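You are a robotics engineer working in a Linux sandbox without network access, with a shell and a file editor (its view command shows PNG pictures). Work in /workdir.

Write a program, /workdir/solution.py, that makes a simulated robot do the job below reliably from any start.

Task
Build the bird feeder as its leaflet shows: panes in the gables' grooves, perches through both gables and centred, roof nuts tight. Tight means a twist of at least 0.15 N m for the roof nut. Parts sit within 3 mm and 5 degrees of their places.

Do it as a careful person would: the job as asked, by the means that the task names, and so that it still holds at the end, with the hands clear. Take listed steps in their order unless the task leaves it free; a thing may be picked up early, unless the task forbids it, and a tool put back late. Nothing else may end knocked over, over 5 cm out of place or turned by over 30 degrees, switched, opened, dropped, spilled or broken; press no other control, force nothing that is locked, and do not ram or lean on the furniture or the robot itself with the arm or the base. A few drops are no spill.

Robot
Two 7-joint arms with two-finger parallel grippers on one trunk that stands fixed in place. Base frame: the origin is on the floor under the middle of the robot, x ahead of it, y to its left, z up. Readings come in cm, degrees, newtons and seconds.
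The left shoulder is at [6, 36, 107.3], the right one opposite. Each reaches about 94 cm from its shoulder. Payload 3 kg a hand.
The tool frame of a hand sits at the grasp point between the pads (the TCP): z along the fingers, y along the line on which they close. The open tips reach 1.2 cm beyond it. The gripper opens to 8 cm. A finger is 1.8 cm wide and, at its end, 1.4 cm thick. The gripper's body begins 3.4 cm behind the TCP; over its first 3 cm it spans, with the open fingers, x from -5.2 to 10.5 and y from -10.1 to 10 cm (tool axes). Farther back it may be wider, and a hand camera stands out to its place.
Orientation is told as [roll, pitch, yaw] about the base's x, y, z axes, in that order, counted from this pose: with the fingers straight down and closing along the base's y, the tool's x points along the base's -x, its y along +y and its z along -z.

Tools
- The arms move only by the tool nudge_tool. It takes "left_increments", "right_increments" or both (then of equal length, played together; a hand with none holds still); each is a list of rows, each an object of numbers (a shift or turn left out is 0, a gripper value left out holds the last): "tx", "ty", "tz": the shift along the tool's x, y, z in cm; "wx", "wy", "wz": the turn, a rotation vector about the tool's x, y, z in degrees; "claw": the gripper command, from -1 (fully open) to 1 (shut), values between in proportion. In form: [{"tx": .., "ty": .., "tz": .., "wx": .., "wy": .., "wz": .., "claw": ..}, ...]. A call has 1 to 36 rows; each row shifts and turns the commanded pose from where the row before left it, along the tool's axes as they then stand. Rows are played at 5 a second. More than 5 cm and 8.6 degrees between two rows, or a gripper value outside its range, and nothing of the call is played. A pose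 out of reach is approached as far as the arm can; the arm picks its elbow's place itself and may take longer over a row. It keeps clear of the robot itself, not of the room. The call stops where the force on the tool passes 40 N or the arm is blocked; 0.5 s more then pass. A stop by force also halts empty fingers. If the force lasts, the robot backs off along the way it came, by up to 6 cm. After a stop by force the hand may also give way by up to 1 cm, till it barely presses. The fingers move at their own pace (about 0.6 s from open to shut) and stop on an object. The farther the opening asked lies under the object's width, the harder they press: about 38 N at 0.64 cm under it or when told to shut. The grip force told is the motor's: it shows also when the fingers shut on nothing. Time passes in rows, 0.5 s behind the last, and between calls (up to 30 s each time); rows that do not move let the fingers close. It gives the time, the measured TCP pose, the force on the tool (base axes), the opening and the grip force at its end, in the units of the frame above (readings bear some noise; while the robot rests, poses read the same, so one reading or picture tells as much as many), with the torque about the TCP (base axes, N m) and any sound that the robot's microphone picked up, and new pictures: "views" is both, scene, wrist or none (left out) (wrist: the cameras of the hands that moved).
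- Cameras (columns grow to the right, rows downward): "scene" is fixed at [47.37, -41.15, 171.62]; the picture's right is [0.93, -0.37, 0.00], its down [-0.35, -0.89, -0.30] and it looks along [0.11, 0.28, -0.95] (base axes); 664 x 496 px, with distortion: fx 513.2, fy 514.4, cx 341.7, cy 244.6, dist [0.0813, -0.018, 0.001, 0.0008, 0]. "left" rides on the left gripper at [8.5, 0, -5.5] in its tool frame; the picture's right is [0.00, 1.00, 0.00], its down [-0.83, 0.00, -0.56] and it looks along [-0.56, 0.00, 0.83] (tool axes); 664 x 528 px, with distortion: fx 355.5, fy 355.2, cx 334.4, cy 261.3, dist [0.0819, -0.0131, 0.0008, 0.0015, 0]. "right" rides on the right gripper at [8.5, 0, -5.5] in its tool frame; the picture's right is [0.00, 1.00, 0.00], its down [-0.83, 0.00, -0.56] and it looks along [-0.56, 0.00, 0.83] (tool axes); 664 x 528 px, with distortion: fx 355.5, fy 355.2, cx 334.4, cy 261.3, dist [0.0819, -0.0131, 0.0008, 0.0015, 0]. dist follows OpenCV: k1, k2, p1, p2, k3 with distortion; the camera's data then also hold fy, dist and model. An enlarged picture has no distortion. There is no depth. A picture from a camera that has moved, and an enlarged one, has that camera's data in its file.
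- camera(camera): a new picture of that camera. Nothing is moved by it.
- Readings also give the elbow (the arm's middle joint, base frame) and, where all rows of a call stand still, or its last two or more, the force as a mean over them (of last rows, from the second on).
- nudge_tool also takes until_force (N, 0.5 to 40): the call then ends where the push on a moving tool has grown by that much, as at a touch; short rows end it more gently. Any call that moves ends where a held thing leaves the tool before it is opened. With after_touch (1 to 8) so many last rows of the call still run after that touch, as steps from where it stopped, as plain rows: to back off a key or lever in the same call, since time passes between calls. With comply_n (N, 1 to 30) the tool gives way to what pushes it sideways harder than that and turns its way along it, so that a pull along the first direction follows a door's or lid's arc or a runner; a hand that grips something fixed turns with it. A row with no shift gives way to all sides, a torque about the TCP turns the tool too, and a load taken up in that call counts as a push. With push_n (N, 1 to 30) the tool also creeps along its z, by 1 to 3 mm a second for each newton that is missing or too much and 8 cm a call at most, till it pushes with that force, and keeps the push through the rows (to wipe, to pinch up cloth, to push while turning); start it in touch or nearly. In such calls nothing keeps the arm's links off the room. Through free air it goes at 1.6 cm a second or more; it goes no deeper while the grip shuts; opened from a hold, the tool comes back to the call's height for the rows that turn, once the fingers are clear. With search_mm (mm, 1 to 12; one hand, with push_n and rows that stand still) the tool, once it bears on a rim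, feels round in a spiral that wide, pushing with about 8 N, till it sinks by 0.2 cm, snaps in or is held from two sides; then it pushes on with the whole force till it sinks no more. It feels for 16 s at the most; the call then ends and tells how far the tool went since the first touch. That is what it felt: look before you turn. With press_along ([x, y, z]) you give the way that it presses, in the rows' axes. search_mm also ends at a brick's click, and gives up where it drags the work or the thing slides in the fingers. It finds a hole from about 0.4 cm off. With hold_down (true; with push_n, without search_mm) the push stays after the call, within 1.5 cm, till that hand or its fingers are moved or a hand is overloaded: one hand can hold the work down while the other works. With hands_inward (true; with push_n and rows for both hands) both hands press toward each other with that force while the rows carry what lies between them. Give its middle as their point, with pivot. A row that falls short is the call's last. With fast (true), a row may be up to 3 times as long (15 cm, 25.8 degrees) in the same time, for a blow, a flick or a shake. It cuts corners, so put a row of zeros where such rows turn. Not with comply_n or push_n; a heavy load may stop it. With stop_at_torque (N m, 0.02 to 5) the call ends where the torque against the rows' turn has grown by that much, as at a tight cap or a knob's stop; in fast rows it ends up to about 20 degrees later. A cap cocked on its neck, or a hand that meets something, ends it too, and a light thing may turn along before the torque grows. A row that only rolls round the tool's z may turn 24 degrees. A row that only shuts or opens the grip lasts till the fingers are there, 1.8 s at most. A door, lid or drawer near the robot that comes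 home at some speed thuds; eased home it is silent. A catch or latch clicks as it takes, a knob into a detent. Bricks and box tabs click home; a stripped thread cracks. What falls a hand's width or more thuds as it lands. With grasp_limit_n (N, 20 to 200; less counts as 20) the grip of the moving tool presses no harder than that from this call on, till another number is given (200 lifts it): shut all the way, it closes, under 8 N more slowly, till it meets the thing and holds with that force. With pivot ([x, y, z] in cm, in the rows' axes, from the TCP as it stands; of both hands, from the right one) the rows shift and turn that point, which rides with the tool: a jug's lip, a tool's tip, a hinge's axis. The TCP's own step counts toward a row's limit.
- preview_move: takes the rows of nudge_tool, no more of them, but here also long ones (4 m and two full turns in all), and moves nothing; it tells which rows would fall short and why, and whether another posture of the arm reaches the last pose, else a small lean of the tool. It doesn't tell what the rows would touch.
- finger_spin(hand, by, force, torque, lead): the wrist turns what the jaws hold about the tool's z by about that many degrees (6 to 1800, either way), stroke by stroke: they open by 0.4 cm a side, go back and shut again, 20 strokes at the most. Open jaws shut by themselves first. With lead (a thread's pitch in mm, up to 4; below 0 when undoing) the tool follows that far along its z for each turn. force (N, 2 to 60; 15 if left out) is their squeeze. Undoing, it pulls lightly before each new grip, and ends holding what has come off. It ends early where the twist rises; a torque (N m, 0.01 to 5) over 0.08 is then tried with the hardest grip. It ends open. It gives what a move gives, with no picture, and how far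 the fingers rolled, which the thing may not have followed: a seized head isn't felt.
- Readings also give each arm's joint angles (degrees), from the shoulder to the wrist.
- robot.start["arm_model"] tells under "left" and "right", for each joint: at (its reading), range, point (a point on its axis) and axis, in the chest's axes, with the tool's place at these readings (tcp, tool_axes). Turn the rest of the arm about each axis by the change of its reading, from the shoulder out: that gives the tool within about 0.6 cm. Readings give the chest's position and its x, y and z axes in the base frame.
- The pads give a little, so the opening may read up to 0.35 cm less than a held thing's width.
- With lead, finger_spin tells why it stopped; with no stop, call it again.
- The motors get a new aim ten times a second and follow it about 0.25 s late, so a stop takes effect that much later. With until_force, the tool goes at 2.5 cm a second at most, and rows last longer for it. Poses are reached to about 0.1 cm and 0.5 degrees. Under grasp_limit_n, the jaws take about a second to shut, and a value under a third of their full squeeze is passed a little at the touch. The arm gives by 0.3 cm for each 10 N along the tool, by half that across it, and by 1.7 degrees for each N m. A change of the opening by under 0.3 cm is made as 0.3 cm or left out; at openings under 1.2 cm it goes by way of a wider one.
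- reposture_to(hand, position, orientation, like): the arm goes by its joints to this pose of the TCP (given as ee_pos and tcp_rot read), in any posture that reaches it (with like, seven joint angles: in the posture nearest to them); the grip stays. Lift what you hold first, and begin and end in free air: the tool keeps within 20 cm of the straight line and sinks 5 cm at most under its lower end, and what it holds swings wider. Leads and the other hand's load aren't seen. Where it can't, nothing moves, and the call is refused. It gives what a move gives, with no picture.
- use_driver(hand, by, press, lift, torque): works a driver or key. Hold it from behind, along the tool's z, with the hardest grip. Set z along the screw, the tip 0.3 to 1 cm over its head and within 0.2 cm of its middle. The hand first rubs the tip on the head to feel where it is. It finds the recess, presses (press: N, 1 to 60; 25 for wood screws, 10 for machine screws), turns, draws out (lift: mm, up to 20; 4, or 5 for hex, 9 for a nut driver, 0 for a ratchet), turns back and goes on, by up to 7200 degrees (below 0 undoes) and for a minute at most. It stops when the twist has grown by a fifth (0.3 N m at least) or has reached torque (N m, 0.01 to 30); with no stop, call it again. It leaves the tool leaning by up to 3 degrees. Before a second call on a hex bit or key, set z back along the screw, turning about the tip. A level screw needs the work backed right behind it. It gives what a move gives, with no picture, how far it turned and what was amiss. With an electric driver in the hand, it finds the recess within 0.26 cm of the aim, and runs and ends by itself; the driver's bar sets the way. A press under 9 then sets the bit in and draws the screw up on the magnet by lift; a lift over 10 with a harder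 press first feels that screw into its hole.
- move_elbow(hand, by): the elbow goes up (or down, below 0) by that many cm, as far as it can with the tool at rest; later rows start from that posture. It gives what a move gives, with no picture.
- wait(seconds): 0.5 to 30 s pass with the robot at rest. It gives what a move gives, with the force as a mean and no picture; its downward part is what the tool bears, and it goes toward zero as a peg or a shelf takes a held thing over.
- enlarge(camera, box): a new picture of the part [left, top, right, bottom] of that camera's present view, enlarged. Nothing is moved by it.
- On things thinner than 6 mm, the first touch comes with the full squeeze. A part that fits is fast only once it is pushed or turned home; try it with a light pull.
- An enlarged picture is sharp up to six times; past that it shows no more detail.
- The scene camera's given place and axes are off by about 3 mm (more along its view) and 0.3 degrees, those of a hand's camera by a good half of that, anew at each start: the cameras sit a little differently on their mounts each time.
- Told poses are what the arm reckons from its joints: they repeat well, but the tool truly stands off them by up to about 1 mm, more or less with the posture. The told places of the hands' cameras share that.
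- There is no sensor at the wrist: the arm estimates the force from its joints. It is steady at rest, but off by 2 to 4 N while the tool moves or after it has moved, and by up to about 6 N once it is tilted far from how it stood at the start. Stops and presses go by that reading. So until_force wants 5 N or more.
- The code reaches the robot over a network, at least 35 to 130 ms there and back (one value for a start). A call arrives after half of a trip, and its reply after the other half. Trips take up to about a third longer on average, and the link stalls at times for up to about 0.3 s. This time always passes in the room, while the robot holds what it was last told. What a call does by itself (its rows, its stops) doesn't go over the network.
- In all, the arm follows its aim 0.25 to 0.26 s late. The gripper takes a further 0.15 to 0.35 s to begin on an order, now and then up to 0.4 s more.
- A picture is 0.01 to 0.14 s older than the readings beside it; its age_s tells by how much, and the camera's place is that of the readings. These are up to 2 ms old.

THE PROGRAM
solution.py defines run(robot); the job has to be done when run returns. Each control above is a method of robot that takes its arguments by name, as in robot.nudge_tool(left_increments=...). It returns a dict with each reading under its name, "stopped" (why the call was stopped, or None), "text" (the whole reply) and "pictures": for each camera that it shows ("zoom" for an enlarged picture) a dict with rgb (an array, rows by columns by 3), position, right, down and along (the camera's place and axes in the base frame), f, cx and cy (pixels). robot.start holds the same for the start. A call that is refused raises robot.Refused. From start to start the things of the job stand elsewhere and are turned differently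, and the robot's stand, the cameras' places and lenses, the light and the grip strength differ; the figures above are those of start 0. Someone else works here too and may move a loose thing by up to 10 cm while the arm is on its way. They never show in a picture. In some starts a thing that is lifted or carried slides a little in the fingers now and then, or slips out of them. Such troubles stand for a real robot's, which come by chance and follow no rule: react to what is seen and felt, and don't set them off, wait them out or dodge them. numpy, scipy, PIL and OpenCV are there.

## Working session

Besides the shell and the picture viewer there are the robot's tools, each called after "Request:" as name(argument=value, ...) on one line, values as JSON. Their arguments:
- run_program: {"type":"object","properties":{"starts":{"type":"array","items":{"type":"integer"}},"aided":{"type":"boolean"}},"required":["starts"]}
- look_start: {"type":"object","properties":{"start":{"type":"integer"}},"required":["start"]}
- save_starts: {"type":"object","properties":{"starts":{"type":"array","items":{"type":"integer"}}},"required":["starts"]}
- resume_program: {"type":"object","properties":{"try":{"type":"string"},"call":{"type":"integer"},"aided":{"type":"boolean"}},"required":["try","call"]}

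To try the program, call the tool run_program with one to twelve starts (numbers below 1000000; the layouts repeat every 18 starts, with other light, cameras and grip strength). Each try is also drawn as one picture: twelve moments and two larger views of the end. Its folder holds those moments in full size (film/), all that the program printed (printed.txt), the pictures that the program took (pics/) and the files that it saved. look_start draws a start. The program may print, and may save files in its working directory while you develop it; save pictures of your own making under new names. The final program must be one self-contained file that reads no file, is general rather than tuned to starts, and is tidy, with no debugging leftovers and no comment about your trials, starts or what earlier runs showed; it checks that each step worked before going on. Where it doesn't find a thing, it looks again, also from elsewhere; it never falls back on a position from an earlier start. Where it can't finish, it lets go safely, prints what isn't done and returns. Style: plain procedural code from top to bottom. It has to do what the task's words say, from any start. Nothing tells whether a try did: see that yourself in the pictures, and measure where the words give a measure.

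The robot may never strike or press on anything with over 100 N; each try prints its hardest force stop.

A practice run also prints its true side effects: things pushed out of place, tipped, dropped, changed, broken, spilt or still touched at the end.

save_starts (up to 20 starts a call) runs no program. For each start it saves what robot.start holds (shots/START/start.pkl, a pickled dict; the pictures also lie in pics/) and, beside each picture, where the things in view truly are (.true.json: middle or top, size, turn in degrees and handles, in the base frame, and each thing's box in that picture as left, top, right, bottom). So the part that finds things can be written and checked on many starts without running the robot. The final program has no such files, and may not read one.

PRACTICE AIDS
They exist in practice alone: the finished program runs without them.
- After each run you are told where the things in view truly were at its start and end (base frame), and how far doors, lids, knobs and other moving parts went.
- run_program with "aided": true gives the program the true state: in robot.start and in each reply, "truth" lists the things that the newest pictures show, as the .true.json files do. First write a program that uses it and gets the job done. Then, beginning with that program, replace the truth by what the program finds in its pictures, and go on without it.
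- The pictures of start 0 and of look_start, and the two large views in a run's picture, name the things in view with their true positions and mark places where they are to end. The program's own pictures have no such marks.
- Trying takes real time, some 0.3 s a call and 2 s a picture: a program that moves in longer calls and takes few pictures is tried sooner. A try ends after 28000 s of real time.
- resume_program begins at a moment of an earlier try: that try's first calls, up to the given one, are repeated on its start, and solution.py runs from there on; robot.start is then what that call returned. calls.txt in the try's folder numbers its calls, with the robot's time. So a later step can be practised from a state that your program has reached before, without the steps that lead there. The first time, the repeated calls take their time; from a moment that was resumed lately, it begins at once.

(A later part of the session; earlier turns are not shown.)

Request:
run_program(starts=[125,126,127,128,129,130,131,132,133,134,135,136])

```text
start 125: the program ran to its end; ended at 1766 s after 820 calls; force stops 0; side effects: none; picture: runs/054_start125/film.png
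truly, at the start (base frame, cm): feeder floor middle [72.4, -19.8, 82.3], turned -1.0 degrees; gable middle [77.6, 7.9, 80.6], turned 2.0 degrees; seed fence middle [58.9, 7.1, 76.2], turned -88.0 degrees; window pane middle [67.6, 7.5, 78.1], turned -88.0 degrees; perch middle [56.8, -39.5, 75.6], turned -83.0 degrees; gable middle [83.6, 8.1, 80.6], turned 2.0 degrees; seed fence middle [63.1, 7.3, 76.2], turned -88.0 degrees; window pane middle [72.2, 7.6, 78.1], turned -88.0 degrees; perch middle [61.0, -39.0, 75.6], turned -83.0 degrees; seed ramp middle [67.7, -36.6, 75.0], turned -91.0 degrees; roof middle [81.1, -38.0, 76.6], turned -90.0 degrees; hanger bar middle [68.9, -5.3, 76.0], turned 15.0 degrees; roof nut middle [86.9, -24.0, 74.9], turned -179.0 degrees; roof nut middle [54.3, 5.7, 74.9], turned 1.0 degrees; dowel rest middle [58.9, -39.2, 74.8], turned -83.0 degrees; board rack middle [71.3, 7.6, 75.5], turned -88.0 degrees
truly, at the end (base frame, cm): feeder floor middle [63.7, -9.1, 82.3], turned -31.0 degrees; gable middle [69.6, -12.6, 80.8], turned -31.0 degrees; seed fence middle [66.1, -5.1, 76.4], turned 149.0 degrees; window pane middle [62.4, -11.3, 81.9], turned 149.0 degrees; perch middle [67.1, -3.6, 77.7], turned -31.0 degrees; gable middle [58.0, -5.5, 80.8], turned 149.0 degrees; seed fence middle [61.4, -13.0, 76.4], turned 149.0 degrees; window pane middle [65.2, -6.9, 81.9], turned 149.0 degrees; perch middle [60.5, -14.6, 77.7], turned -31.0 degrees; seed ramp middle [63.8, -9.1, 77.0], turned -32.0 degrees; roof middle [63.8, -9.1, 86.1], turned -31.0 degrees; hanger bar middle [63.8, -9.1, 90.8], turned -31.0 degrees; roof nut middle [60.0, -6.8, 90.5], turned 110.0 degrees; roof nut middle [67.5, -11.4, 90.5], turned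 -137.0 degrees; apricot jam jar middle [63.5, -58.0, 77.3], turned -86.0 degrees; strawberry jam jar middle [63.5, -66.7, 77.3], turned -96.0 degrees
[1390s c611]   tight .------T-T-.-D8 39.8
[1625s c757]   tight T-.-----D8 39.8
[1691s c798]   tight T-T-.--D13 39.8
cpu 259 end [1766s c820]

start 126: the program ran to its end; ended at 1711 s after 789 calls; force stops 0; side effects: none; picture: runs/054_start126/film.png
truly, at the start (base frame, cm): feeder floor middle [70.9, -15.2, 82.3], turned -81.0 degrees; gable middle [71.0, 6.6, 80.6], turned -10.0 degrees; seed fence middle [52.5, 9.7, 76.2], turned -100.0 degrees; window pane middle [61.1, 8.2, 78.1], turned -100.0 degrees; perch middle [54.4, -39.7, 75.6], turned -90.0 degrees; gable middle [76.9, 5.6, 80.6], turned -10.0 degrees; seed fence middle [56.7, 9.0, 76.2], turned -100.0 degrees; window pane middle [65.6, 7.5, 78.1], turned -100.0 degrees; perch middle [58.6, -39.7, 75.6], turned -90.0 degrees; seed ramp middle [64.4, -38.2, 75.0], turned -80.0 degrees; roof middle [76.4, -40.2, 76.6], turned -91.0 degrees; hanger bar middle [60.9, -18.6, 76.0], turned -85.0 degrees; roof nut middle [51.1, -21.2, 74.9], turned 27.0 degrees; roof nut middle [56.5, -25.8, 74.9], turned 74.0 degrees; board rack middle [64.7, 7.6, 75.5], turned -100.0 degrees; dowel rest middle [56.5, -39.7, 74.8], turned -90.0 degrees
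truly, at the end (base frame, cm): feeder floor middle [58.2, -10.3, 82.3], turned -27.0 degrees; gable middle [64.3, -13.4, 80.8], turned -27.0 degrees; seed fence middle [56.2, -14.4, 76.4], turned 153.0 degrees; window pane middle [57.1, -12.6, 81.9], turned 153.0 degrees; perch middle [55.4, -16.0, 77.7], turned -28.0 degrees; gable middle [52.2, -7.2, 80.8], turned 153.0 degrees; seed fence middle [60.3, -6.2, 76.4], turned 153.0 degrees; window pane middle [59.5, -8.0, 81.9], turned 153.0 degrees; perch middle [61.3, -4.7, 77.7], turned -27.0 degrees; seed ramp middle [58.3, -10.3, 77.0], turned -27.0 degrees; roof middle [58.3, -10.3, 86.1], turned -27.0 degrees; hanger bar middle [58.3, -10.3, 90.8], turned 153.0 degrees; roof nut middle [62.2, -12.3, 90.5], turned -81.0 degrees; roof nut middle [54.3, -8.3, 90.5], turned 10.0 degrees; apricot jam jar middle [58.5, -58.0, 77.3], turned -86.0 degrees; strawberry jam jar middle [58.5, -66.7, 77.3], turned -96.0 degrees
[1302s c547]   tight .------.--D8 26.6
[1574s c720]   tight .------T-T-T-T- 26.7
[1640s c766]   tight T-T-T-T-D13 26.7
cpu 234 end [1711s c789]

start 127: the program ran to its end; ended at 2376 s after 1009 calls; force stops 1, the hardest at 40 N; side effects: none; picture: runs/054_start127/film.png
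truly, at the start (base frame, cm): feeder floor middle [68.6, -11.9, 82.3], turned 175.0 degrees; gable middle [72.0, 7.4, 80.6], turned -13.0 degrees; seed fence middle [53.7, 11.6, 76.2], turned -103.0 degrees; window pane middle [62.2, 9.7, 78.1], turned -103.0 degrees; perch middle [54.4, -39.1, 75.6], turned -92.0 degrees; gable middle [77.8, 6.1, 80.6], turned -13.0 degrees; seed fence middle [57.8, 10.7, 76.2], turned -103.0 degrees; window pane middle [66.7, 8.6, 78.1], turned -103.0 degrees; perch middle [58.6, -39.3, 75.6], turned -92.0 degrees; seed ramp middle [63.9, -35.1, 75.0], turned -90.0 degrees; roof middle [75.4, -36.7, 76.6], turned -87.0 degrees; hanger bar middle [53.7, -11.2, 76.0], turned -109.0 degrees; roof nut middle [76.7, -21.2, 74.9], turned 7.0 degrees; roof nut middle [49.9, -39.2, 74.9], turned -13.0 degrees; dowel rest middle [56.5, -39.2, 74.8], turned -92.0 degrees; apricot jam jar middle [58.5, -58.0, 77.3], turned -86.0 degrees
truly, at the end (base frame, cm): feeder floor middle [58.7, -13.6, 82.3], turned 168.0 degrees; gable middle [65.4, -14.9, 80.8], turned -12.0 degrees; seed fence middle [57.8, -18.1, 76.4], turned 168.0 degrees; window pane middle [58.2, -16.1, 81.9], turned 169.0 degrees; perch middle [60.0, -7.3, 77.7], turned -12.0 degrees; gable middle [52.1, -12.2, 80.8], turned 168.0 degrees; seed fence middle [59.6, -9.1, 76.4], turned 168.0 degrees; window pane middle [59.3, -11.1, 81.9], turned 169.0 degrees; perch middle [57.3, -19.9, 77.7], turned -11.0 degrees; seed ramp middle [58.8, -13.6, 77.0], turned -13.0 degrees; roof middle [58.7, -13.5, 86.1], turned -11.0 degrees; hanger bar middle [58.7, -13.6, 90.8], turned -11.0 degrees; roof nut middle [54.4, -12.7, 90.5], turned -69.0 degrees; roof nut middle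 [63.0, -14.5, 90.5], turned -81.0 degrees; apricot jam jar middle [58.5, -58.0, 77.3], turned -86.0 degrees; strawberry jam jar middle [58.5, -66.7, 77.3], turned -96.0 degrees
[53s c13]   ! stopped in row 1 (right hand): the force on the tool passed it  ([53.68, -11.59, 75.41], 1.6, '-')
the bar is not in the hand; trying again
[101s c29] FIND bar [ 53.78 -11.37] -> (array([ 53.87, -11.31]), 70)
[123s c33]   ! touch [53.86, -11.6, 75.39] F [2.1, 0.6, 4.4] M [-0.32, 0.1, 0.19] [array([-0.05, -0.03, -0.03])]
[346s c118]   ! stopped in row 6 (right hand): the held thing left the tool; t  ([76.68, -21.18, 78.19], 0.0, 'nut 2')
the nut is not in the hand; trying again
[383s c132] FIND nut 2 [ 76.73 -21.16] -> None
[404s c135] FIND nut 2 [ 76.73 -21.16] -> None
[438s c147] FIND nut 2 [ 76.73 -21.16] -> None
[538s c179] FIND nut 2 None -> None
[581s c189] FIND nut 2 None -> None
[631s c202] FIND nut 2 None -> (array([ 76.72, -21.15]), -42)
[1260s c455] ! pushes feeder
the bar is not in the hand; trying again
[1502s c555] FIND bar [ 65.01 -49.02] -> (array([ 65.44, -48.67]), 85)
[1530s c565]   ! stopped in row 9 (right hand): the held thing left the tool; t ['heard: thud'] ([65.27, -48.4, 93.41], 0.0, 'bar')
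[1565s c578] FIND bar [ 65.44 -48.68] -> (array([ 65.57, -48.5 ]), 96)
[1872s c757]   tight T-.------.---D6 28.8
[1914s c774]   ! shut 0.0 (1.9500000000000002, 2.45)
the nut is not in the hand; trying again
[1952s c788] FIND nut 2 [77.02 -5.99] -> (array([ 72.02, -13.01]), 80)
the nut had to be set up first; trying again
[2236s c940]   tight .------D5 28.8
[2308s c986]   tight T-T-T-T- 28.8
cpu 500 end [2376s c1009]

start 128: the program ran to its end; ended at 1770 s after 821 calls; force stops 0; side effects: none; picture: runs/054_start128/film.png
truly, at the start (base frame, cm): feeder floor middle [73.6, -9.1, 82.3], turned -98.0 degrees; gable middle [74.3, 10.6, 80.6], turned -14.0 degrees; seed fence middle [56.1, 15.1, 76.2], turned -104.0 degrees; window pane middle [64.6, 13.0, 78.1], turned -104.0 degrees; perch middle [52.8, -33.7, 75.6], turned -78.0 degrees; gable middle [80.1, 9.1, 80.6], turned -14.0 degrees; seed fence middle [60.2, 14.1, 76.2], turned -104.0 degrees; window pane middle [69.0, 11.9, 78.1], turned -104.0 degrees; perch middle [56.9, -32.8, 75.6], turned -78.0 degrees; seed ramp middle [63.4, -29.8, 75.0], turned 94.0 degrees; roof middle [76.2, -35.4, 76.6], turned -86.0 degrees; hanger bar middle [56.4, -14.4, 76.0], turned -20.0 degrees; roof nut middle [58.2, -4.0, 74.9], turned 22.0 degrees; roof nut middle [50.5, -3.4, 74.9], turned 54.0 degrees; board rack middle [68.1, 12.1, 75.5], turned -104.0 degrees; dowel rest middle [54.8, -33.2, 74.8], turned -78.0 degrees
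truly, at the end (base frame, cm): feeder floor middle [58.1, -11.2, 82.3], turned 152.0 degrees; gable middle [64.1, -14.3, 80.8], turned -28.0 degrees; seed fence middle [56.0, -15.3, 76.4], turned 152.0 degrees; window pane middle [56.9, -13.5, 81.9], turned 152.0 degrees; perch middle [55.2, -16.9, 77.7], turned -28.0 degrees; gable middle [52.1, -8.0, 80.8], turned 152.0 degrees; seed fence middle [60.2, -7.1, 76.4], turned 152.0 degrees; window pane middle [59.4, -8.9, 81.9], turned 152.0 degrees; perch middle [61.1, -5.5, 77.7], turned -28.0 degrees; seed ramp middle [58.2, -11.2, 77.0], turned 152.0 degrees; roof middle [58.1, -11.2, 86.1], turned -28.0 degrees; hanger bar middle [58.1, -11.2, 90.8], turned -28.0 degrees; roof nut middle [54.2, -9.1, 90.5], turned -52.0 degrees; roof nut middle [62.0, -13.2, 90.5], turned 73.0 degrees; apricot jam jar middle [58.5, -53.0, 77.3], turned -86.0 degrees; strawberry jam jar middle [58.5, -61.7, 77.3], turned -96.0 degrees
the nut is not where it was; trying again
[342s c121] FIND nut 2 [58.13 -4.05] -> (array([51.89, -3.47]), 88)
[1412s c614]   tight .------T-T-T-.-D8 32.8
[1637s c758]   tight .------D7 32.8
[1701s c799]   tight T-T-.--D9 32.8
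cpu 282 end [1770s c821]

start 129: the program ran to its end; ended at 1750 s after 846 calls; force stops 0; side effects: none; picture: runs/054_start129/film.png
truly, at the start (base frame, cm): feeder floor middle [69.8, -17.2, 82.3], turned -102.0 degrees; gable middle [71.5, 5.9, 80.6], turned 7.0 degrees; seed fence middle [53.0, 3.5, 76.2], turned -83.0 degrees; window pane middle [61.6, 4.6, 78.1], turned -83.0 degrees; perch middle [53.1, -37.1, 75.6], turned -97.0 degrees; gable middle [77.5, 6.6, 80.6], turned 7.0 degrees; seed fence middle [57.1, 4.0, 76.2], turned -83.0 degrees; window pane middle [66.2, 5.2, 78.1], turned -83.0 degrees; perch middle [57.3, -37.6, 75.6], turned -97.0 degrees; seed ramp middle [63.1, -35.4, 75.0], turned -85.0 degrees; roof middle [75.7, -39.5, 76.6], turned -94.0 degrees; hanger bar middle [55.4, -18.5, 76.0], turned -149.0 degrees; roof nut middle [82.1, -15.8, 74.9], turned 50.0 degrees; roof nut middle [57.1, -10.0, 74.9], turned -70.0 degrees; dowel rest middle [55.2, -37.3, 74.8], turned -97.0 degrees; apricot jam jar middle [58.5, -58.0, 77.3], turned -86.0 degrees
truly, at the end (base frame, cm): feeder floor middle [58.4, -13.3, 82.3], turned 155.0 degrees; gable middle [64.6, -16.1, 80.8], turned -25.0 degrees; seed fence middle [56.4, -17.5, 76.4], turned 155.0 degrees; window pane middle [57.3, -15.6, 81.9], turned 155.0 degrees; perch middle [61.2, -7.6, 77.7], turned -25.0 degrees; gable middle [52.2, -10.5, 80.8], turned 155.0 degrees; seed fence middle [60.3, -9.1, 76.4], turned 155.0 degrees; window pane middle [59.5, -10.9, 81.9], turned 155.0 degrees; perch middle [55.7, -19.1, 77.7], turned 155.0 degrees; seed ramp middle [58.4, -13.3, 77.0], turned -25.0 degrees; roof middle [58.4, -13.3, 86.1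], turned -24.0 degrees; hanger bar middle [58.4, -13.3, 90.8], turned 155.0 degrees; roof nut middle [62.4, -15.2, 90.5], turned -30.0 degrees; roof nut middle [54.4, -11.5, 90.5], turned -102.0 degrees; apricot jam jar middle [58.5, -58.0, 77.3], turned -86.0 degrees; strawberry jam jar middle [58.5, -66.7, 77.3], turned -96.0 degrees
[733s c287] ! pushes feeder
[1335s c591]   tight .------T-.---D10 26.6
[1594s c758]   tight .------T-.-----D11 26.7
[1682s c823]   tight .------T-T-T-T- 26.7
cpu 251 end [1750s c846]

start 130: the program ran to its end; ended at 1675 s after 773 calls; force stops 0; side effects: none; picture: runs/054_start130/film.png
truly, at the start (base frame, cm): feeder floor middle [77.3, -13.2, 82.3], turned -140.0 degrees; gable middle [78.5, 7.2, 80.6], turned -4.0 degrees; seed fence middle [59.8, 8.4, 76.2], turned -94.0 degrees; window pane middle [68.5, 7.9, 78.1], turned -94.0 degrees; perch middle [57.6, -33.7, 75.6], turned -91.0 degrees; gable middle [84.5, 6.9, 80.6], turned -4.0 degrees; seed fence middle [64.0, 8.1, 76.2], turned -94.0 degrees; window pane middle [73.1, 7.6, 78.1], turned -94.0 degrees; perch middle [61.8, -33.9, 75.6], turned -91.0 degrees; seed ramp middle [67.7, -34.2, 75.0], turned -90.0 degrees; roof middle [80.9, -37.7, 76.6], turned -89.0 degrees; hanger bar middle [56.9, -13.4, 76.0], turned -88.0 degrees; roof nut middle [61.6, -7.7, 74.9], turned 1.0 degrees; roof nut middle [61.5, -14.9, 74.9], turned -47.0 degrees; board rack middle [72.2, 7.6, 75.5], turned -94.0 degrees; dowel rest middle [59.7, -33.8, 74.8], turned -91.0 degrees
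truly, at the end (base frame, cm): feeder floor middle [63.5, -9.6, 82.3], turned 148.0 degrees; gable middle [69.3, -13.1, 80.8], turned -32.0 degrees; seed fence middle [61.1, -13.6, 76.4], turned 148.0 degrees; window pane middle [62.2, -11.8, 81.9], turned 149.0 degrees; perch middle [60.1, -15.0, 77.7], turned 149.0 degrees; gable middle [57.7, -6.1, 80.8], turned 148.0 degrees; seed fence middle [65.9, -5.7, 76.4], turned 148.0 degrees; window pane middle [64.9, -7.4, 81.9], turned 149.0 degrees; perch middle [67.0, -4.2, 77.7], turned -31.0 degrees; seed ramp middle [63.5, -9.6, 77.0], turned -31.0 degrees; roof middle [63.5, -9.7, 86.1], turned -31.0 degrees; hanger bar middle [63.5, -9.6, 90.8], turned 149.0 degrees; roof nut middle [59.8, -7.3, 90.5], turned -21.0 degrees; roof nut middle [67.3, -11.9, 90.5], turned 73.0 degrees; apricot jam jar middle [63.5, -58.0, 77.3], turned -86.0 degrees; strawberry jam jar middle [63.5, -66.7, 77.3], turned -96.0 degrees
[1318s c580]   tight .------.---D4 24.8
[1550s c722]   tight .------D11 24.8
[1601s c750]   tight .----D13 24.8
cpu 229 end [1675s c773]

start 131: the program ran to its end; ended at 1725 s after 784 calls; force stops 0; side effects: none; picture: runs/054_start131/film.png
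truly, at the start (base frame, cm): feeder floor middle [66.8, -11.3, 82.3], turned 61.0 degrees; gable middle [75.7, 10.5, 80.6], turned -5.0 degrees; seed fence middle [57.0, 12.2, 76.2], turned -95.0 degrees; window pane middle [65.7, 11.4, 78.1], turned -95.0 degrees; perch middle [53.8, -33.0, 75.6], turned -90.0 degrees; gable middle [81.6, 9.9, 80.6], turned -5.0 degrees; seed fence middle [61.2, 11.8, 76.2], turned -95.0 degrees; window pane middle [70.3, 10.9, 78.1], turned -95.0 degrees; perch middle [58.0, -33.0, 75.6], turned -90.0 degrees; seed ramp middle [62.6, -36.1, 75.0], turned -91.0 degrees; roof middle [75.4, -34.7, 76.6], turned -86.0 degrees; hanger bar middle [51.1, -13.7, 76.0], turned -85.0 degrees; roof nut middle [49.5, -29.1, 74.9], turned -10.0 degrees; roof nut middle [80.2, -12.0, 74.9], turned -81.0 degrees; board rack middle [69.3, 11.0, 75.5], turned -95.0 degrees; dowel rest middle [55.9, -33.0, 74.8], turned -90.0 degrees
truly, at the end (base frame, cm): feeder floor middle [63.1, -8.6, 82.3], turned -31.0 degrees; gable middle [68.9, -12.0, 80.8], turned -31.0 degrees; seed fence middle [65.4, -4.6, 76.4], turned 149.0 degrees; window pane middle [61.8, -10.8, 81.9], turned 149.0 degrees; perch middle [59.8, -14.1, 77.7], turned 149.0 degrees; gable middle [57.3, -5.1, 80.8], turned 149.0 degrees; seed fence middle [60.7, -12.5, 76.4], turned 149.0 degrees; window pane middle [64.5, -6.3, 81.9], turned 149.0 degrees; perch middle [66.5, -3.1, 77.7], turned -31.0 degrees; seed ramp middle [63.1, -8.6, 77.0], turned -31.0 degrees; roof middle [63.1, -8.6, 86.1], turned -31.0 degrees; hanger bar middle [63.1, -8.6, 90.8], turned -31.0 degrees; roof nut middle [59.3, -6.3, 90.5], turned -57.0 degrees; roof nut middle [66.9, -10.8, 90.5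], turned -87.0 degrees; apricot jam jar middle [58.5, -53.0, 77.3], turned -86.0 degrees; strawberry jam jar middle [58.5, -61.7, 77.3], turned -96.0 degrees
[995s c386] FIND floor [63.03 -9.  ] -> (array([63.13, -8.9 ]), 1)
[1094s c422]   ! stopped in row 8 (left hand): the held thing left the tool; th  ([51.06, 6.96, 78.83], 0.0, 'nut 1')
the nut is not in the hand; trying again
[1129s c437] FIND nut 1 [51.03  7.01] -> (array([51.16,  6.85]), 0)
[1372s c589]   tight .------T-T-D7 44.8
[1606s c739]   tight .------T-D13 44.8
[1650s c762]   tight T-D7 44.8
cpu 271 end [1725s c784]

start 132: the program ran to its end; ended at 1988 s after 886 calls; force stops 0; side effects: none; picture: runs/054_start132/film.png
truly, at the start (base frame, cm): feeder floor middle [72.7, -13.3, 82.3], turned -89.0 degrees; gable middle [73.1, 7.1, 80.6], turned -11.0 degrees; seed fence middle [54.7, 10.5, 76.2], turned -101.0 degrees; window pane middle [63.2, 8.9, 78.1], turned -101.0 degrees; perch middle [51.1, -35.7, 75.6], turned -88.0 degrees; gable middle [79.0, 6.0, 80.6], turned -11.0 degrees; seed fence middle [58.8, 9.8, 76.2], turned -101.0 degrees; window pane middle [67.8, 8.1, 78.1], turned -101.0 degrees; perch middle [55.3, -35.6, 75.6], turned -88.0 degrees; seed ramp middle [62.9, -40.4, 75.0], turned -85.0 degrees; roof middle [75.4, -41.7, 76.6], turned -87.0 degrees; hanger bar middle [53.0, -16.7, 76.0], turned -107.0 degrees; roof nut middle [82.7, -14.9, 74.9], turned 91.0 degrees; roof nut middle [71.7, -26.0, 74.9], turned 24.0 degrees; board rack middle [66.8, 8.3, 75.5], turned -101.0 degrees; dowel rest middle [53.2, -35.6, 74.8], turned -88.0 degrees
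truly, at the end (base frame, cm): feeder floor middle [57.9, -13.9, 82.3], turned -31.0 degrees; gable middle [63.7, -17.4, 80.8], turned -31.0 degrees; seed fence middle [60.3, -10.0, 76.4], turned 149.0 degrees; window pane middle [56.5, -16.1, 81.9], turned 149.0 degrees; perch middle [54.5, -19.4, 77.7], turned 149.0 degrees; gable middle [52.1, -10.4, 80.8], turned 148.0 degrees; seed fence middle [55.5, -17.8, 76.4], turned 149.0 degrees; window pane middle [59.2, -11.7, 81.9], turned 149.0 degrees; perch middle [61.1, -8.4, 77.7], turned -31.0 degrees; seed ramp middle [57.9, -13.9, 77.0], turned -31.0 degrees; roof middle [57.9, -13.9, 86.1], turned -31.0 degrees; hanger bar middle [57.9, -13.9, 90.8], turned -31.0 degrees; roof nut middle [54.1, -11.6, 90.5], turned 50.0 degrees; roof nut middle [61.7, -16.2, 90.5], turned -3.0 degrees; apricot jam jar middle [58.5, -58.0, 77.3], turned -86.0 degrees; strawberry jam jar middle [58.5, -66.7, 77.3], turned -96.0 degrees
[459s c173]   ! off goal left [64.72 -9.89 86.4 ] [0. 0. 0.] -90.0 by [0.96 0.3 ] joints [ 32.  49.   9.  74.  -8.  57. -48.] pred [ 66. -38. -52.]
the left hand did not get to its goal; trying again
[464s c174]   ! off goal left [ 60.   8. 114.] [ 0. 12.  0.] 0.0 by [0.89 0.8 ] joints [28. 17. -3. 86.  6. 89. 25.] pred [ 63. -26.  25.]
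[476s c179]   ! off goal left [64.75 -9.91 86.4 ] [0. 0. 0.] -90.0 by [0.88 0.44] joints [ 32.  49.   8.  74.  -7.  57. -48.] pred [ 66. -38. -52.]
the left hand did not get to its goal; trying again
[481s c180]   ! off goal left [ 60.   8. 114.] [ 0. 12.  0.] 0.0 by [0.68 0.59] joints [28. 17. -3. 85.  6. 89. 24.] pred [ 63. -26.  25.]
[494s c185]   ! off goal left [64.72 -9.89 86.4 ] [0. 0. 0.] -90.0 by [0.64 0.65] joints [ 32.  49.   8.  75.  -7.  56. -48.] pred [ 66. -38. -52.]
the left hand did not get to its goal; trying again
[709s c275]   ! stopped in row 5 (left hand): the held thing left the tool; th  ([67.75, 8.13, 91.8], 0.0, 'pane 2')
[751s c289] FIND pane 2 [67.75  8.1 ] -> (array([67.91, 11.45]), 72)
[1329s c503]   ! shut 0.0 (1.9500000000000002, 2.45)
the nut is not in the hand; trying again
[1365s c517] FIND nut 1 [ 62.05 -29.9 ] -> (array([ 68.7 , -35.26]), -72)
[1603s c665]   tight .------T-.-D10 23.8
[1863s c841]   tight .------.------.-----D13 23.8
[1909s c863]   tight .-D4 23.8
cpu 333 end [1988s c886]

start 133: the program ran to its end; ended at 1644 s after 752 calls; force stops 0; side effects: none; picture: runs/054_start133/film.png
truly, at the start (base frame, cm): feeder floor middle [70.8, -14.4, 82.3], turned -29.0 degrees; gable middle [74.7, 5.3, 80.6], turned -3.0 degrees; seed fence middle [56.1, 6.3, 76.2], turned -93.0 degrees; window pane middle [64.8, 5.8, 78.1], turned -93.0 degrees; perch middle [53.9, -37.8, 75.6], turned -90.0 degrees; gable middle [80.7, 5.0, 80.6], turned -3.0 degrees; seed fence middle [60.3, 6.1, 76.2], turned -93.0 degrees; window pane middle [69.3, 5.6, 78.1], turned -93.0 degrees; perch middle [58.1, -37.8, 75.6], turned -90.0 degrees; seed ramp middle [63.8, -35.6, 75.0], turned -91.0 degrees;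 roof middle [76.8, -39.2, 76.6], turned -91.0 degrees; hanger bar middle [53.8, -19.3, 76.0], turned -108.0 degrees; roof nut middle [64.7, 16.1, 74.9], turned -31.0 degrees; roof nut middle [49.6, -34.8, 74.9], turned -21.0 degrees; board rack middle [68.4, 5.6, 75.5], turned -93.0 degrees; dowel rest middle [56.0, -37.8, 74.8], turned -90.0 degrees
truly, at the end (base frame, cm): feeder floor middle [58.0, -13.6, 82.3], turned -38.0 degrees; gable middle [63.4, -17.8, 80.8], turned -38.0 degrees; seed fence middle [55.2, -17.3, 76.4], turned 143.0 degrees; window pane middle [56.4, -15.6, 81.9], turned 143.0 degrees; perch middle [54.0, -18.7, 77.7], turned 143.0 degrees; gable middle [52.6, -9.5, 80.8], turned 142.0 degrees; seed fence middle [60.8, -10.0, 76.4], turned 143.0 degrees; window pane middle [59.6, -11.6, 81.9], turned 143.0 degrees; perch middle [61.9, -8.6, 77.7], turned -37.0 degrees; seed ramp middle [58.0, -13.7, 77.0], turned -38.0 degrees; roof middle [58.0, -13.6, 86.1], turned -37.0 degrees; hanger bar middle [58.0, -13.7, 90.8], turned -37.0 degrees; roof nut middle [54.5, -11.0, 90.5], turned -109.0 degrees; roof nut middle [61.5, -16.3, 90.5], turned -111.0 degrees; apricot jam jar middle [58.5, -58.0, 77.3], turned -86.0 degrees; strawberry jam jar middle [58.5, -66.7, 77.3], turned -96.0 degrees
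[1287s c563]   tight .------T-T-T-D5 39.9
[1521s c704]   tight .------D14 39.9
[1574s c730]   tight .--D14 39.9
cpu 220 end [1644s c752]

start 134: the program ran to its end; ended at 2292 s after 989 calls; force stops 2, the hardest at 40 N; side effects: none; picture: runs/054_start134/film.png
truly, at the start (base frame, cm): feeder floor middle [72.9, -8.3, 82.3], turned 91.0 degrees; gable middle [73.5, 10.9, 80.6], turned 1.0 degrees; seed fence middle [54.8, 10.4, 76.2], turned -89.0 degrees; window pane middle [63.5, 10.7, 78.1], turned -89.0 degrees; perch middle [51.9, -40.4, 75.6], turned -93.0 degrees; gable middle [79.5, 11.1, 80.6], turned 1.0 degrees; seed fence middle [59.0, 10.5, 76.2], turned -89.0 degrees; window pane middle [68.1, 10.8, 78.1], turned -89.0 degrees; perch middle [56.1, -40.6, 75.6], turned -93.0 degrees; seed ramp middle [64.0, -37.0, 75.0], turned -90.0 degrees; roof middle [74.9, -39.2, 76.6], turned -89.0 degrees; hanger bar middle [55.7, -19.5, 76.0], turned 64.0 degrees; roof nut middle [62.8, -4.1, 74.9], turned -151.0 degrees; roof nut middle [78.1, -22.7, 74.9], turned 28.0 degrees; dowel rest middle [54.0, -40.5, 74.8], turned -93.0 degrees; board rack middle [67.1, 10.8, 75.5], turned -89.0 degrees
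truly, at the end (base frame, cm): feeder floor middle [58.2, -12.9, 82.3], turned 165.0 degrees; gable middle [64.8, -14.6, 80.8], turned -15.0 degrees; seed fence middle [57.0, -17.4, 76.4], turned 165.0 degrees; window pane middle [57.6, -15.3, 81.9], turned 165.0 degrees; perch middle [56.5, -19.0, 77.7], turned -16.0 degrees; gable middle [51.7, -11.0, 80.8], turned 165.0 degrees; seed fence middle [59.4, -8.4, 76.4], turned 165.0 degrees; window pane middle [58.9, -10.3, 81.9], turned 165.0 degrees; perch middle [60.0, -6.7, 77.7], turned -16.0 degrees; seed ramp middle [58.3, -13.0, 77.0], turned -15.0 degrees; roof middle [58.2, -12.9, 86.1], turned -15.0 degrees; hanger bar middle [58.2, -12.9, 90.8], turned 165.0 degrees; roof nut middle [62.4, -14.0, 90.5], turned 37.0 degrees; roof nut middle [54.0, -11.7, 90.5], turned 23.0 degrees; apricot jam jar middle [58.5, -58.0, 77.3], turned -86.0 degrees; strawberry jam jar middle [58.5, -66.7, 77.3], turned -96.0 degrees
[58s c14]   ! stopped in row 1 (right hand): the force on the tool passed it  ([55.69, -19.73, 75.45], 1.52, '-')
[296s c105]   ! stopped in row 4 (right hand): the held thing left the tool; t  ([62.86, -4.1, 85.43], 0.0, 'nut 1')
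[338s c120] FIND nut 1 [62.87 -4.06] -> (array([63.53, -2.52]), 9)
[394s c131]   ! stopped in row 24 (left hand): the held thing left the tool; t ['heard: thud'] ([58.01, -18.46, 95.6], 0.0, 'fence 1')
[435s c145] FIND fence 1 [54.73 10.38] -> (array([ 56.16, -29.15]), -171)
[483s c153]   ! stopped in row 15 (right hand): the held thing left the tool;  ['heard: thud'] ([60.93, -22.65, 92.18], 0.0, 'fence 1')
[523s c167] FIND fence 1 [ 56.11 -29.23] -> (array([ 61.55, -27.54]), 175)
[566s c173]   ! stopped in row 4 (right hand): the force on the tool passed it  ([61.63, -26.02, 75.26], 4.4, '-')
the nut does not stand where it was put; trying again
[1160s c370] FIND nut 1 [ 62. -30.] -> (array([ 61.64, -29.69]), -1)
[1818s c693]   tight T-.------.------.-D6 25.7
[2100s c870]   tight T-.------T-T-T- 25.7
[2222s c966]   tight .------T-T-.------.------.---D6 25.7
cpu 522 end [2292s c989]

start 135: the program ran to its end; ended at 1826 s after 816 calls; force stops 1, the hardest at 40 N; side effects: none; picture: runs/054_start135/film.png
truly, at the start (base frame, cm): feeder floor middle [74.4, -14.1, 82.3], turned -54.0 degrees; gable middle [74.6, 8.3, 80.6], turned 2.0 degrees; seed fence middle [56.0, 7.5, 76.2], turned -88.0 degrees; window pane middle [64.7, 7.9, 78.1], turned -88.0 degrees; perch middle [53.7, -40.9, 75.6], turned -91.0 degrees; gable middle [80.6, 8.5, 80.6], turned 2.0 degrees; seed fence middle [60.2, 7.7, 76.2], turned -88.0 degrees; window pane middle [69.2, 8.1, 78.1], turned -88.0 degrees; perch middle [57.9, -41.0, 75.6], turned -91.0 degrees; seed ramp middle [64.1, -36.8, 75.0], turned -92.0 degrees; roof middle [75.2, -38.0, 76.6], turned -90.0 degrees; hanger bar middle [55.0, -11.8, 76.0], turned 116.0 degrees; roof nut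 middle [61.1, -3.1, 74.9], turned 5.0 degrees; roof nut middle [55.2, -24.1, 74.9], turned -71.0 degrees; dowel rest middle [55.8, -40.9, 74.8], turned -91.0 degrees; board rack middle [68.3, 8.0, 75.5], turned -88.0 degrees
truly, at the end (base frame, cm): feeder floor middle [58.2, -13.2, 82.3], turned -19.0 degrees; gable middle [64.6, -15.4, 80.8], turned -19.0 degrees; seed fence middle [56.7, -17.6, 76.4], turned 161.0 degrees; window pane middle [57.4, -15.7, 81.9], turned 161.0 degrees; perch middle [60.4, -7.2, 77.7], turned -19.0 degrees; gable middle [51.8, -11.1, 80.8], turned 161.0 degrees; seed fence middle [59.7, -8.8, 76.4], turned 161.0 degrees; window pane middle [59.0, -10.8, 81.9], turned 161.0 degrees; perch middle [56.2, -19.4, 77.7], turned -19.0 degrees; seed ramp middle [58.2, -13.2, 77.0], turned -19.0 degrees; roof middle [58.2, -13.2, 86.1], turned -18.0 degrees; hanger bar middle [58.2, -13.2, 90.8], turned 162.0 degrees; roof nut middle [62.4, -14.7, 90.5], turned -110.0 degrees; roof nut middle [54.0, -11.8, 90.5], turned -93.0 degrees; apricot jam jar middle [58.5, -58.0, 77.3], turned -86.0 degrees; strawberry jam jar middle [58.5, -66.7, 77.3], turned -96.0 degrees
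[192s c68]   ! stopped in row 1 (right hand): the force on the tool passed it  ([63.56, -38.09, 75.34], 4.25, '-')
[192s c68]   ! shut 4.25 (3.15, 3.65)
the ramp is not in the hand; trying again
[229s c81] FIND ramp [ 64.05 -36.74] -> (array([ 65.05, -31.2 ]), -92)
the ramp had to be set up first; trying again
[1477s c633]   tight T-.------T-D6 28.0
[1709s c771]   tight .-----D5 28.0
[1756s c794]   tight T-D5 28.0
cpu 271 end [1826s c816]

start 136: the program ran to its end; ended at 1714 s after 834 calls; force stops 0; side effects: none; picture: runs/054_start136/film.png
truly, at the start (base frame, cm): feeder floor middle [76.8, -9.7, 82.3], turned -82.0 degrees; gable middle [72.8, 10.7, 80.6], turned -8.0 degrees; seed fence middle [54.3, 13.4, 76.2], turned -98.0 degrees; window pane middle [62.9, 12.2, 78.1], turned -98.0 degrees; perch middle [54.8, -37.9, 75.6], turned -110.0 degrees; gable middle [78.8, 9.9, 80.6], turned -8.0 degrees; seed fence middle [58.5, 12.8, 76.2], turned -98.0 degrees; window pane middle [67.5, 11.5, 78.1], turned -98.0 degrees; perch middle [58.7, -39.3, 75.6], turned -110.0 degrees; seed ramp middle [60.4, -19.0, 75.0], turned 88.0 degrees; roof middle [74.0, -32.0, 76.6], turned -82.0 degrees; hanger bar middle [54.5, -9.5, 76.0], turned -90.0 degrees; roof nut middle [66.6, -7.0, 74.9], turned -1.0 degrees; roof nut middle [55.2, -22.4, 74.9], turned -95.0 degrees; board rack middle [66.6, 11.7, 75.5], turned -98.0 degrees; dowel rest middle [56.8, -38.6, 74.8], turned -110.0 degrees
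truly, at the end (base frame, cm): feeder floor middle [58.4, -3.6, 82.3], turned -17.0 degrees; gable middle [65.0, -5.6, 80.8], turned -17.0 degrees; seed fence middle [59.8, 0.8, 76.4], turned 163.0 degrees; window pane middle [57.7, -6.1, 81.9], turned 163.0 degrees; perch middle [56.6, -9.8, 77.7], turned -17.0 degrees; gable middle [52.0, -1.6, 80.8], turned 163.0 degrees; seed fence middle [57.1, -8.0, 76.4], turned 163.0 degrees; window pane middle [59.3, -1.1, 81.9], turned 163.0 degrees; perch middle [60.4, 2.5, 77.7], turned -17.0 degrees; seed ramp middle [58.5, -3.7, 77.0], turned 163.0 degrees; roof middle [58.5, -3.6, 86.1], turned -17.0 degrees; hanger bar middle [58.5, -3.6, 90.8], turned -17.0 degrees; roof nut middle [62.7, -4.9, 90.5], turned -86.0 degrees; roof nut middle [54.2, -2.3, 90.5], turned -121.0 degrees; apricot jam jar middle [58.5, -53.0, 77.3], turned -86.0 degrees; strawberry jam jar middle [58.5, -61.7, 77.3], turned -96.0 degrees
[4s c4] FIND rest None -> None
[1310s c579]   tight .------.--D4 26.8
[1570s c755]   tight .------T-T-T-T- 26.8
[1643s c810]   tight T-T-T-.-----D9 26.8
cpu 241 end [1714s c834]
```

```bash
cd /workdir; grep -A14 "\] site" runs/054_start127/log.txt | cut -c1-210 | head -16; echo ....; grep -B3 -A3 "force on the tool" runs/054_start134/log.txt runs/054_start135/log.txt -h | cut -c1-210; echo ....;  sed -n 11,15p runs/054_start127/calls.txt | cut -c1-250
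```

```text
[5s c4] site [ 58. -14.  74.] [0. 0. 0.]
[5s c4]   other ways bar 28 4.2s
[5s c4] take bar right cost 4.4 grip [-0.25  0.    1.35] lean/yaw [14. -5.  0.] 71.0 stretch/q7 [  46.9 -105.9]
[42s c7]   fit1 bar q1.00 d[ 0.14 -0.15  0.  ] [ 0.01 -0.01 -0.04] sway 0.09/0.06
[53s c13]   ! stopped in row 1 (right hand): the force on the tool passed it  ([53.68, -11.59, 75.41], 1.6, '-')
the bar is not in the hand; trying again
[69s c21]   cand bar [(0.88, array([ 53.5, -11.5])), (0.87, array([ 54., -10.])), (0.84, array([ 53., -13.])), (0.8, array([54.5, -8.5]))]
[69s c21]   best002 bar share 0.94 [ 53.69 -11.19  76.01] z [-0.08  0.03  1.  ] y [ 0.94 -0.33  0.08] low -0.06 others [0.94 0.93 0.94 0.93 0.92 0.93 0.91 0.73 0.6  0.54 0.49 0.5  0.48]
[101s c29]   best003 bar share 0.96 [ 53.89 -11.32  76.12] z [ 0. -0.  1.] y [-0.94  0.34  0.  ] low 0.12 others [0.96 0.96 0.96]
[101s c29]   best004 bar share 0.96 [ 53.89 -11.31  76.16] z [ 0. -0.  1.] y [-0.94  0.34  0.  ] low 0.16 others [0.96 0.33 0.31]
[101s c29] FIND bar [ 53.78 -11.37] -> (array([ 53.87, -11.31]), 70)
[101s c29] site [ 58. -14.  74.] [0. 0. 0.]
[101s c29]   other ways bar 28 4.2s
[101s c29] take bar right cost 3.5 grip [-0.25  0.    1.35] lean/yaw [14. -5.  0.] 70.0 stretch/q7 [  47.  -105.1]
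[118s c31]   fit5 bar q1.00 d[ 0.03 -0.08  0.  ] [ 0.01 -0.01 -0.04] sway 0.09/0.06
[123s c33]   ! touch [53.86, -11.6, 75.39] F [2.1, 0.6, 4.4] M [-0.32, 0.1, 0.19] [array([-0.05, -0.03, -0.03])]
....
[8s c5]   other ways bar 30 3.5s
[8s c5] take bar right cost 4.6 grip [0.25 0.   1.35] lean/yaw [13. -7.  0.] -116.0 stretch/q7 [46.2 67.7]
[47s c8]   fit1 bar q1.00 d[-0.04  0.23 -0.  ] [-0.01  0.   -0.06] sway 0.06/0.01
[58s c14]   ! stopped in row 1 (right hand): the force on the tool passed it  ([55.69, -19.73, 75.45], 1.52, '-')
[60s c15]   took bar gap 1.48 24.8
[71s c20]   fit2 bar q1.00 d[-0.05 -0.04 -0.  ] [-0.01  0.    0.15] sway 0.06/0.03
[71s c20]   put [ 64. -50.  74.] [ -0.  -0. -90.]
--
[523s c167]   other ways fence 1 6 6.0s
[523s c167] take fence 1 right cost 2.4 grip [0.   0.84 1.64] lean/yaw [0. 0. 0.] -5.0 stretch/q7 [49.1 15.1]
[558s c169]   fit25 fence 1 q0.93 d[-0.04 -0.05  0.03] [ 0.    0.02 -0.06] sway 0.01/0.00
[566s c173]   ! stopped in row 4 (right hand): the force on the tool passed it  ([61.63, -26.02, 75.26], 4.4, '-')
[572s c176]   took fence 1 gap 3.1 25.2
[572s c176]   next grip left False [-4.6   0.    1.64] [1. 0. 0.] cost 5.4
[572s c176]   meeting [78.64 -9.   89.13] [(array([45.,  0.,  0.]), 90, array([  64.,   12., -111.])), (array([-45.,   0.,   0.]), 180, array([  68.,  -24., -187.]))]
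--
[171s c58]   elbow right [-119.   -9.  115.  101.    7.   87.   -6.] [ -4.   4.   4. 101.  -0.  86.   0.]
[171s c59] take ramp right cost 5.5 grip [-1.45  0.    1.4 ] lean/yaw [-0. -0. -0.] 88.0 stretch/q7 [ 50.5 -90.1]
[182s c62]   fit7 ramp q1.00 d[-0.11  0.04  0.03] [ 0.02  0.01 -0.05] sway 0.01/0.01
[192s c68]   ! stopped in row 1 (right hand): the force on the tool passed it  ([63.56, -38.09, 75.34], 4.25, '-')
[192s c68]   ! shut 4.25 (3.15, 3.65)
the ramp is not in the hand; trying again
[203s c74]   cand ramp [(0.91, array([ 65., -31.])), (0.85, array([ 65. , -32.5])), (0.83, array([ 65. , -29.5])), (0.8, array([ 65., -34.]))]
....
11 50.1 s nudge_tool
12 51.7 s nudge_tool
13 52.8 s nudge_tool
14 55.2 s nudge_tool
15 56.4 s nudge_tool
```

```bash
cd /workdir && awk '/346s c118/,/631s c202. FIND/' runs/054_start127/log.txt | grep -v "elbow\|fit[0-9]" | cut -c1-200 | head -40; echo; grep -B6 -A2 -m1 "off goal" runs/054_start132/log.txt | cut -c1-420
```

```text
[346s c118]   ! stopped in row 6 (right hand): the held thing left the tool; t  ([76.68, -21.18, 78.19], 0.0, 'nut 2')
the nut is not in the hand; trying again
[360s c125]   cand nut 2 [(0.63, array([ 76.5, -21. ]))]
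[360s c125]   best016 nut 2 share 0.00 [ 77.1  -21.28  74.65] z [-0.01 -0.    1.  ] y [-0.28 -0.96 -0.  ] low -0.31 others [0.   0.   0.   0.   0.   0.56 0.   0.   0.   0.  ]
[383s c132]   best017 nut 2 share 0.00 [ 76.73 -21.15  74.98] z [-0.01 -0.01  1.  ] y [-0.48  0.88  0.  ] low 0.02 others [0. 0. 0.]
[383s c132]   best018 nut 2 share 0.00 [ 76.72 -21.14  74.98] z [-0.01 -0.01  1.  ] y [ 0.48 -0.88 -0.  ] low 0.02 others [0. 0. 0. 0. 0. 0. 0. 0. 0. 0. 0. 0. 0. 0. 0. 0. 0. 0. 0. 0. 0. 0. 0. 0. 0. 0.
[383s c132] FIND nut 2 [ 76.73 -21.16] -> None
[404s c135]   cand nut 2 [(0.16, array([ 76.5, -21. ]))]
[404s c135]   best019 nut 2 share 0.00 [ 77.19 -21.31  74.63] z [-0.02  0.    1.  ] y [-0.28 -0.96 -0.  ] low -0.33 others [0. 0. 0. 0. 0. 0. 0. 0. 0.]
[404s c135] FIND nut 2 [ 76.73 -21.16] -> None
[417s c140]   cand nut 2 [(0.71, array([ 77. , -21.5]))]
[417s c140]   best020 nut 2 share 0.00 [ 77.13 -21.25  74.71] z [-0.02  0.01  1.  ] y [-0.28 -0.96  0.  ] low -0.25 others [0.   0.   0.   0.53 0.55 0.52 0.   0.   0.   0.  ]
[438s c147]   best021 nut 2 share 0.00 [ 76.71 -21.16  74.99] z [-0.01 -0.01  1.  ] y [-0.08 -1.   -0.01] low 0.03 others [0. 0. 0.]
[438s c147]   best022 nut 2 share 0.00 [ 76.71 -21.16  74.98] z [-0.01 -0.01  1.  ] y [-0.08 -1.   -0.01] low 0.03 others [0.   0.   0.66 0.68 0.66 0.   0.   0.   0.52 0.43 0.   0.   0.   0.42 0.   0.
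[438s c147] FIND nut 2 [ 76.73 -21.16] -> None
[438s c147] take fence 1 left cost 5.0 grip [0.  0.  3.8] lean/yaw [0. 0. 0.] -103.0 stretch/q7 [ 45.5 -76.2]
[476s c155]   took fence 1 gap 0.48 28.8
[496s c163]   slid: left 0.06 F [-3.8, 3.1, 7.0] off [-0.04  0.03  0.06] q [  52.   59.   -8.   69.    9.   52. -138.] pred -133
[506s c168]   seat fence 1 [-0.05 -0.03  0.  ] [0.11 0.04 0.04]
[506s c168] == fence 2
[517s c172]   cand nut 2 [(0.63, array([ 76.5, -21. ]))]
[517s c172]   best027 nut 2 share 0.00 [ 76.78 -21.17  74.81] z [-0. -0.  1.] y [0.17 0.99 0.  ] low -0.14 others [0.   0.55 0.54]
[538s c179]   best028 nut 2 share 0.00 [ 76.73 -21.15  74.97] z [-0.02 -0.01  1.  ] y [0.98 0.18 0.02] low 0.01 others [0.92 0.   0.  ]
[538s c179]   best029 nut 2 share 0.00 [ 76.72 -21.15  74.97] z [-0.01 -0.01  1.  ] y [0.98 0.18 0.01] low 0.01 others [0. 0. 0. 0. 0. 0. 0. 0. 0. 0. 0. 0. 0. 0. 0. 0. 0. 0. 0. 0. 0. 0. 0. 0. 0. 0. 0.
[538s c179] FIND nut 2 None -> None
[560s c181]   cand nut 2 [(0.21, array([ 76.5, -21. ]))]
[560s c181]   best030 nut 2 share 0.79 [53.94 12.2  75.48] z [-0.95  0.22  0.22] y [0.29 0.36 0.89] low 0.36 others [0.76 0.79]
[581s c189]   best031 nut 2 share 0.00 [52.92 11.   74.94] z [ 0.97 -0.23 -0.01] y [-0.21 -0.91  0.35] low -0.11 others [0. 0. 0.]
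[581s c189]   best032 nut 2 share 0.00 [52.93 11.01 74.82] z [ 0.97 -0.23 -0.01] y [-0.21 -0.91  0.35] low -0.23 others [0. 0. 0. 0. 0. 0. 0. 0. 0. 0. 0. 0. 0. 0. 0. 0. 0. 0. 0. 0. 0. 0. 0. 0. 0. 0. 0
[581s c189] FIND nut 2 None -> None
[611s c195]   cand nut 2 [(0.75, array([ 77. , -21.5]))]
[611s c195]   best033 nut 2 share 0.96 [ 76.82 -21.19  74.87] z [-0.01  0.01  1.  ] y [-0.67 -0.74  0.  ] low -0.09 others [0.   0.54 0.54]
[631s c202]   best034 nut 2 share 0.00 [ 76.73 -21.16  74.94] z [-0.01 -0.    1.  ] y [-0.67 -0.74 -0.01] low -0.02 others [0.92 0.   0.  ]
[631s c202]   best035 nut 2 share 0.93 [ 76.72 -21.15  74.96] z [-0.01 -0.01  1.  ] y [0.67 0.74 0.01] low 0.00 others [0.   0.   0.66 0.66 0.65 0.   0.49 0.   0.48 0.   0.   0.   0.   0.45 0.43 0.   
[631s c202] FIND nut 2 None -> (array([ 76.72, -21.15]), -42)

[422s c161]   fit22 fence 2 q1.00 d[-0.02 -0.01  0.  ] [-0.3   0.01  0.03] | floor q0.96 d[-0.02 -0.03  0.  ] [ 0.    0.   -0.03] sway 0.09/0.08 0.05/0.08
[422s c161]   seat fence 2 [-0.05 -0.04  0.  ] [-0.3   0.01  0.06]
[422s c161] == gable 1
[432s c165] take gable 1 left cost 1.9 grip [3.9 0.  9.2] lean/yaw [-0.  0.  0.] -101.0 stretch/q7 [ 63.7 -80.5]
[445s c168]   fit23 gable 1 q0.94 d[-0.17  0.16 -0.  ] [0.01 0.   0.13] sway 0.00/0.00
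[453s c172]   took gable 1 gap 1.15 22.4
[459s c173]   ! off goal left [64.72 -9.89 86.4 ] [0. 0. 0.] -90.0 by [0.96 0.3 ] joints [ 32.  49.   9.  74.  -8.  57. -48.] pred [ 66. -38. -52.]
t: 459.1 left_ee_pos: [64.87, -10.13, 87.32] left_tcp_rot: [0.3, 0.0, -90.0] left_force: [0.7, 0.5, 12.7] left_mean force: [0.6, 0.67, 12.73] left_wrist_torque: [-0.08, -0.03, -0.32] left_finger_gap: 1.15 left_grasp_force: 23.0 left_joint angles: [32.0, 49.2, 8.7, 74.0, -8.0, 57.2, -48.0] left_elbow: [30.2, 19.49, 121.81] right_ee_pos: [44.05, -55.92, 105.94] right_tcp_rot: [-0.1, -0.3, 30.1] right_force: [0.6, -2.4,
the left hand did not get to its goal; trying again
```

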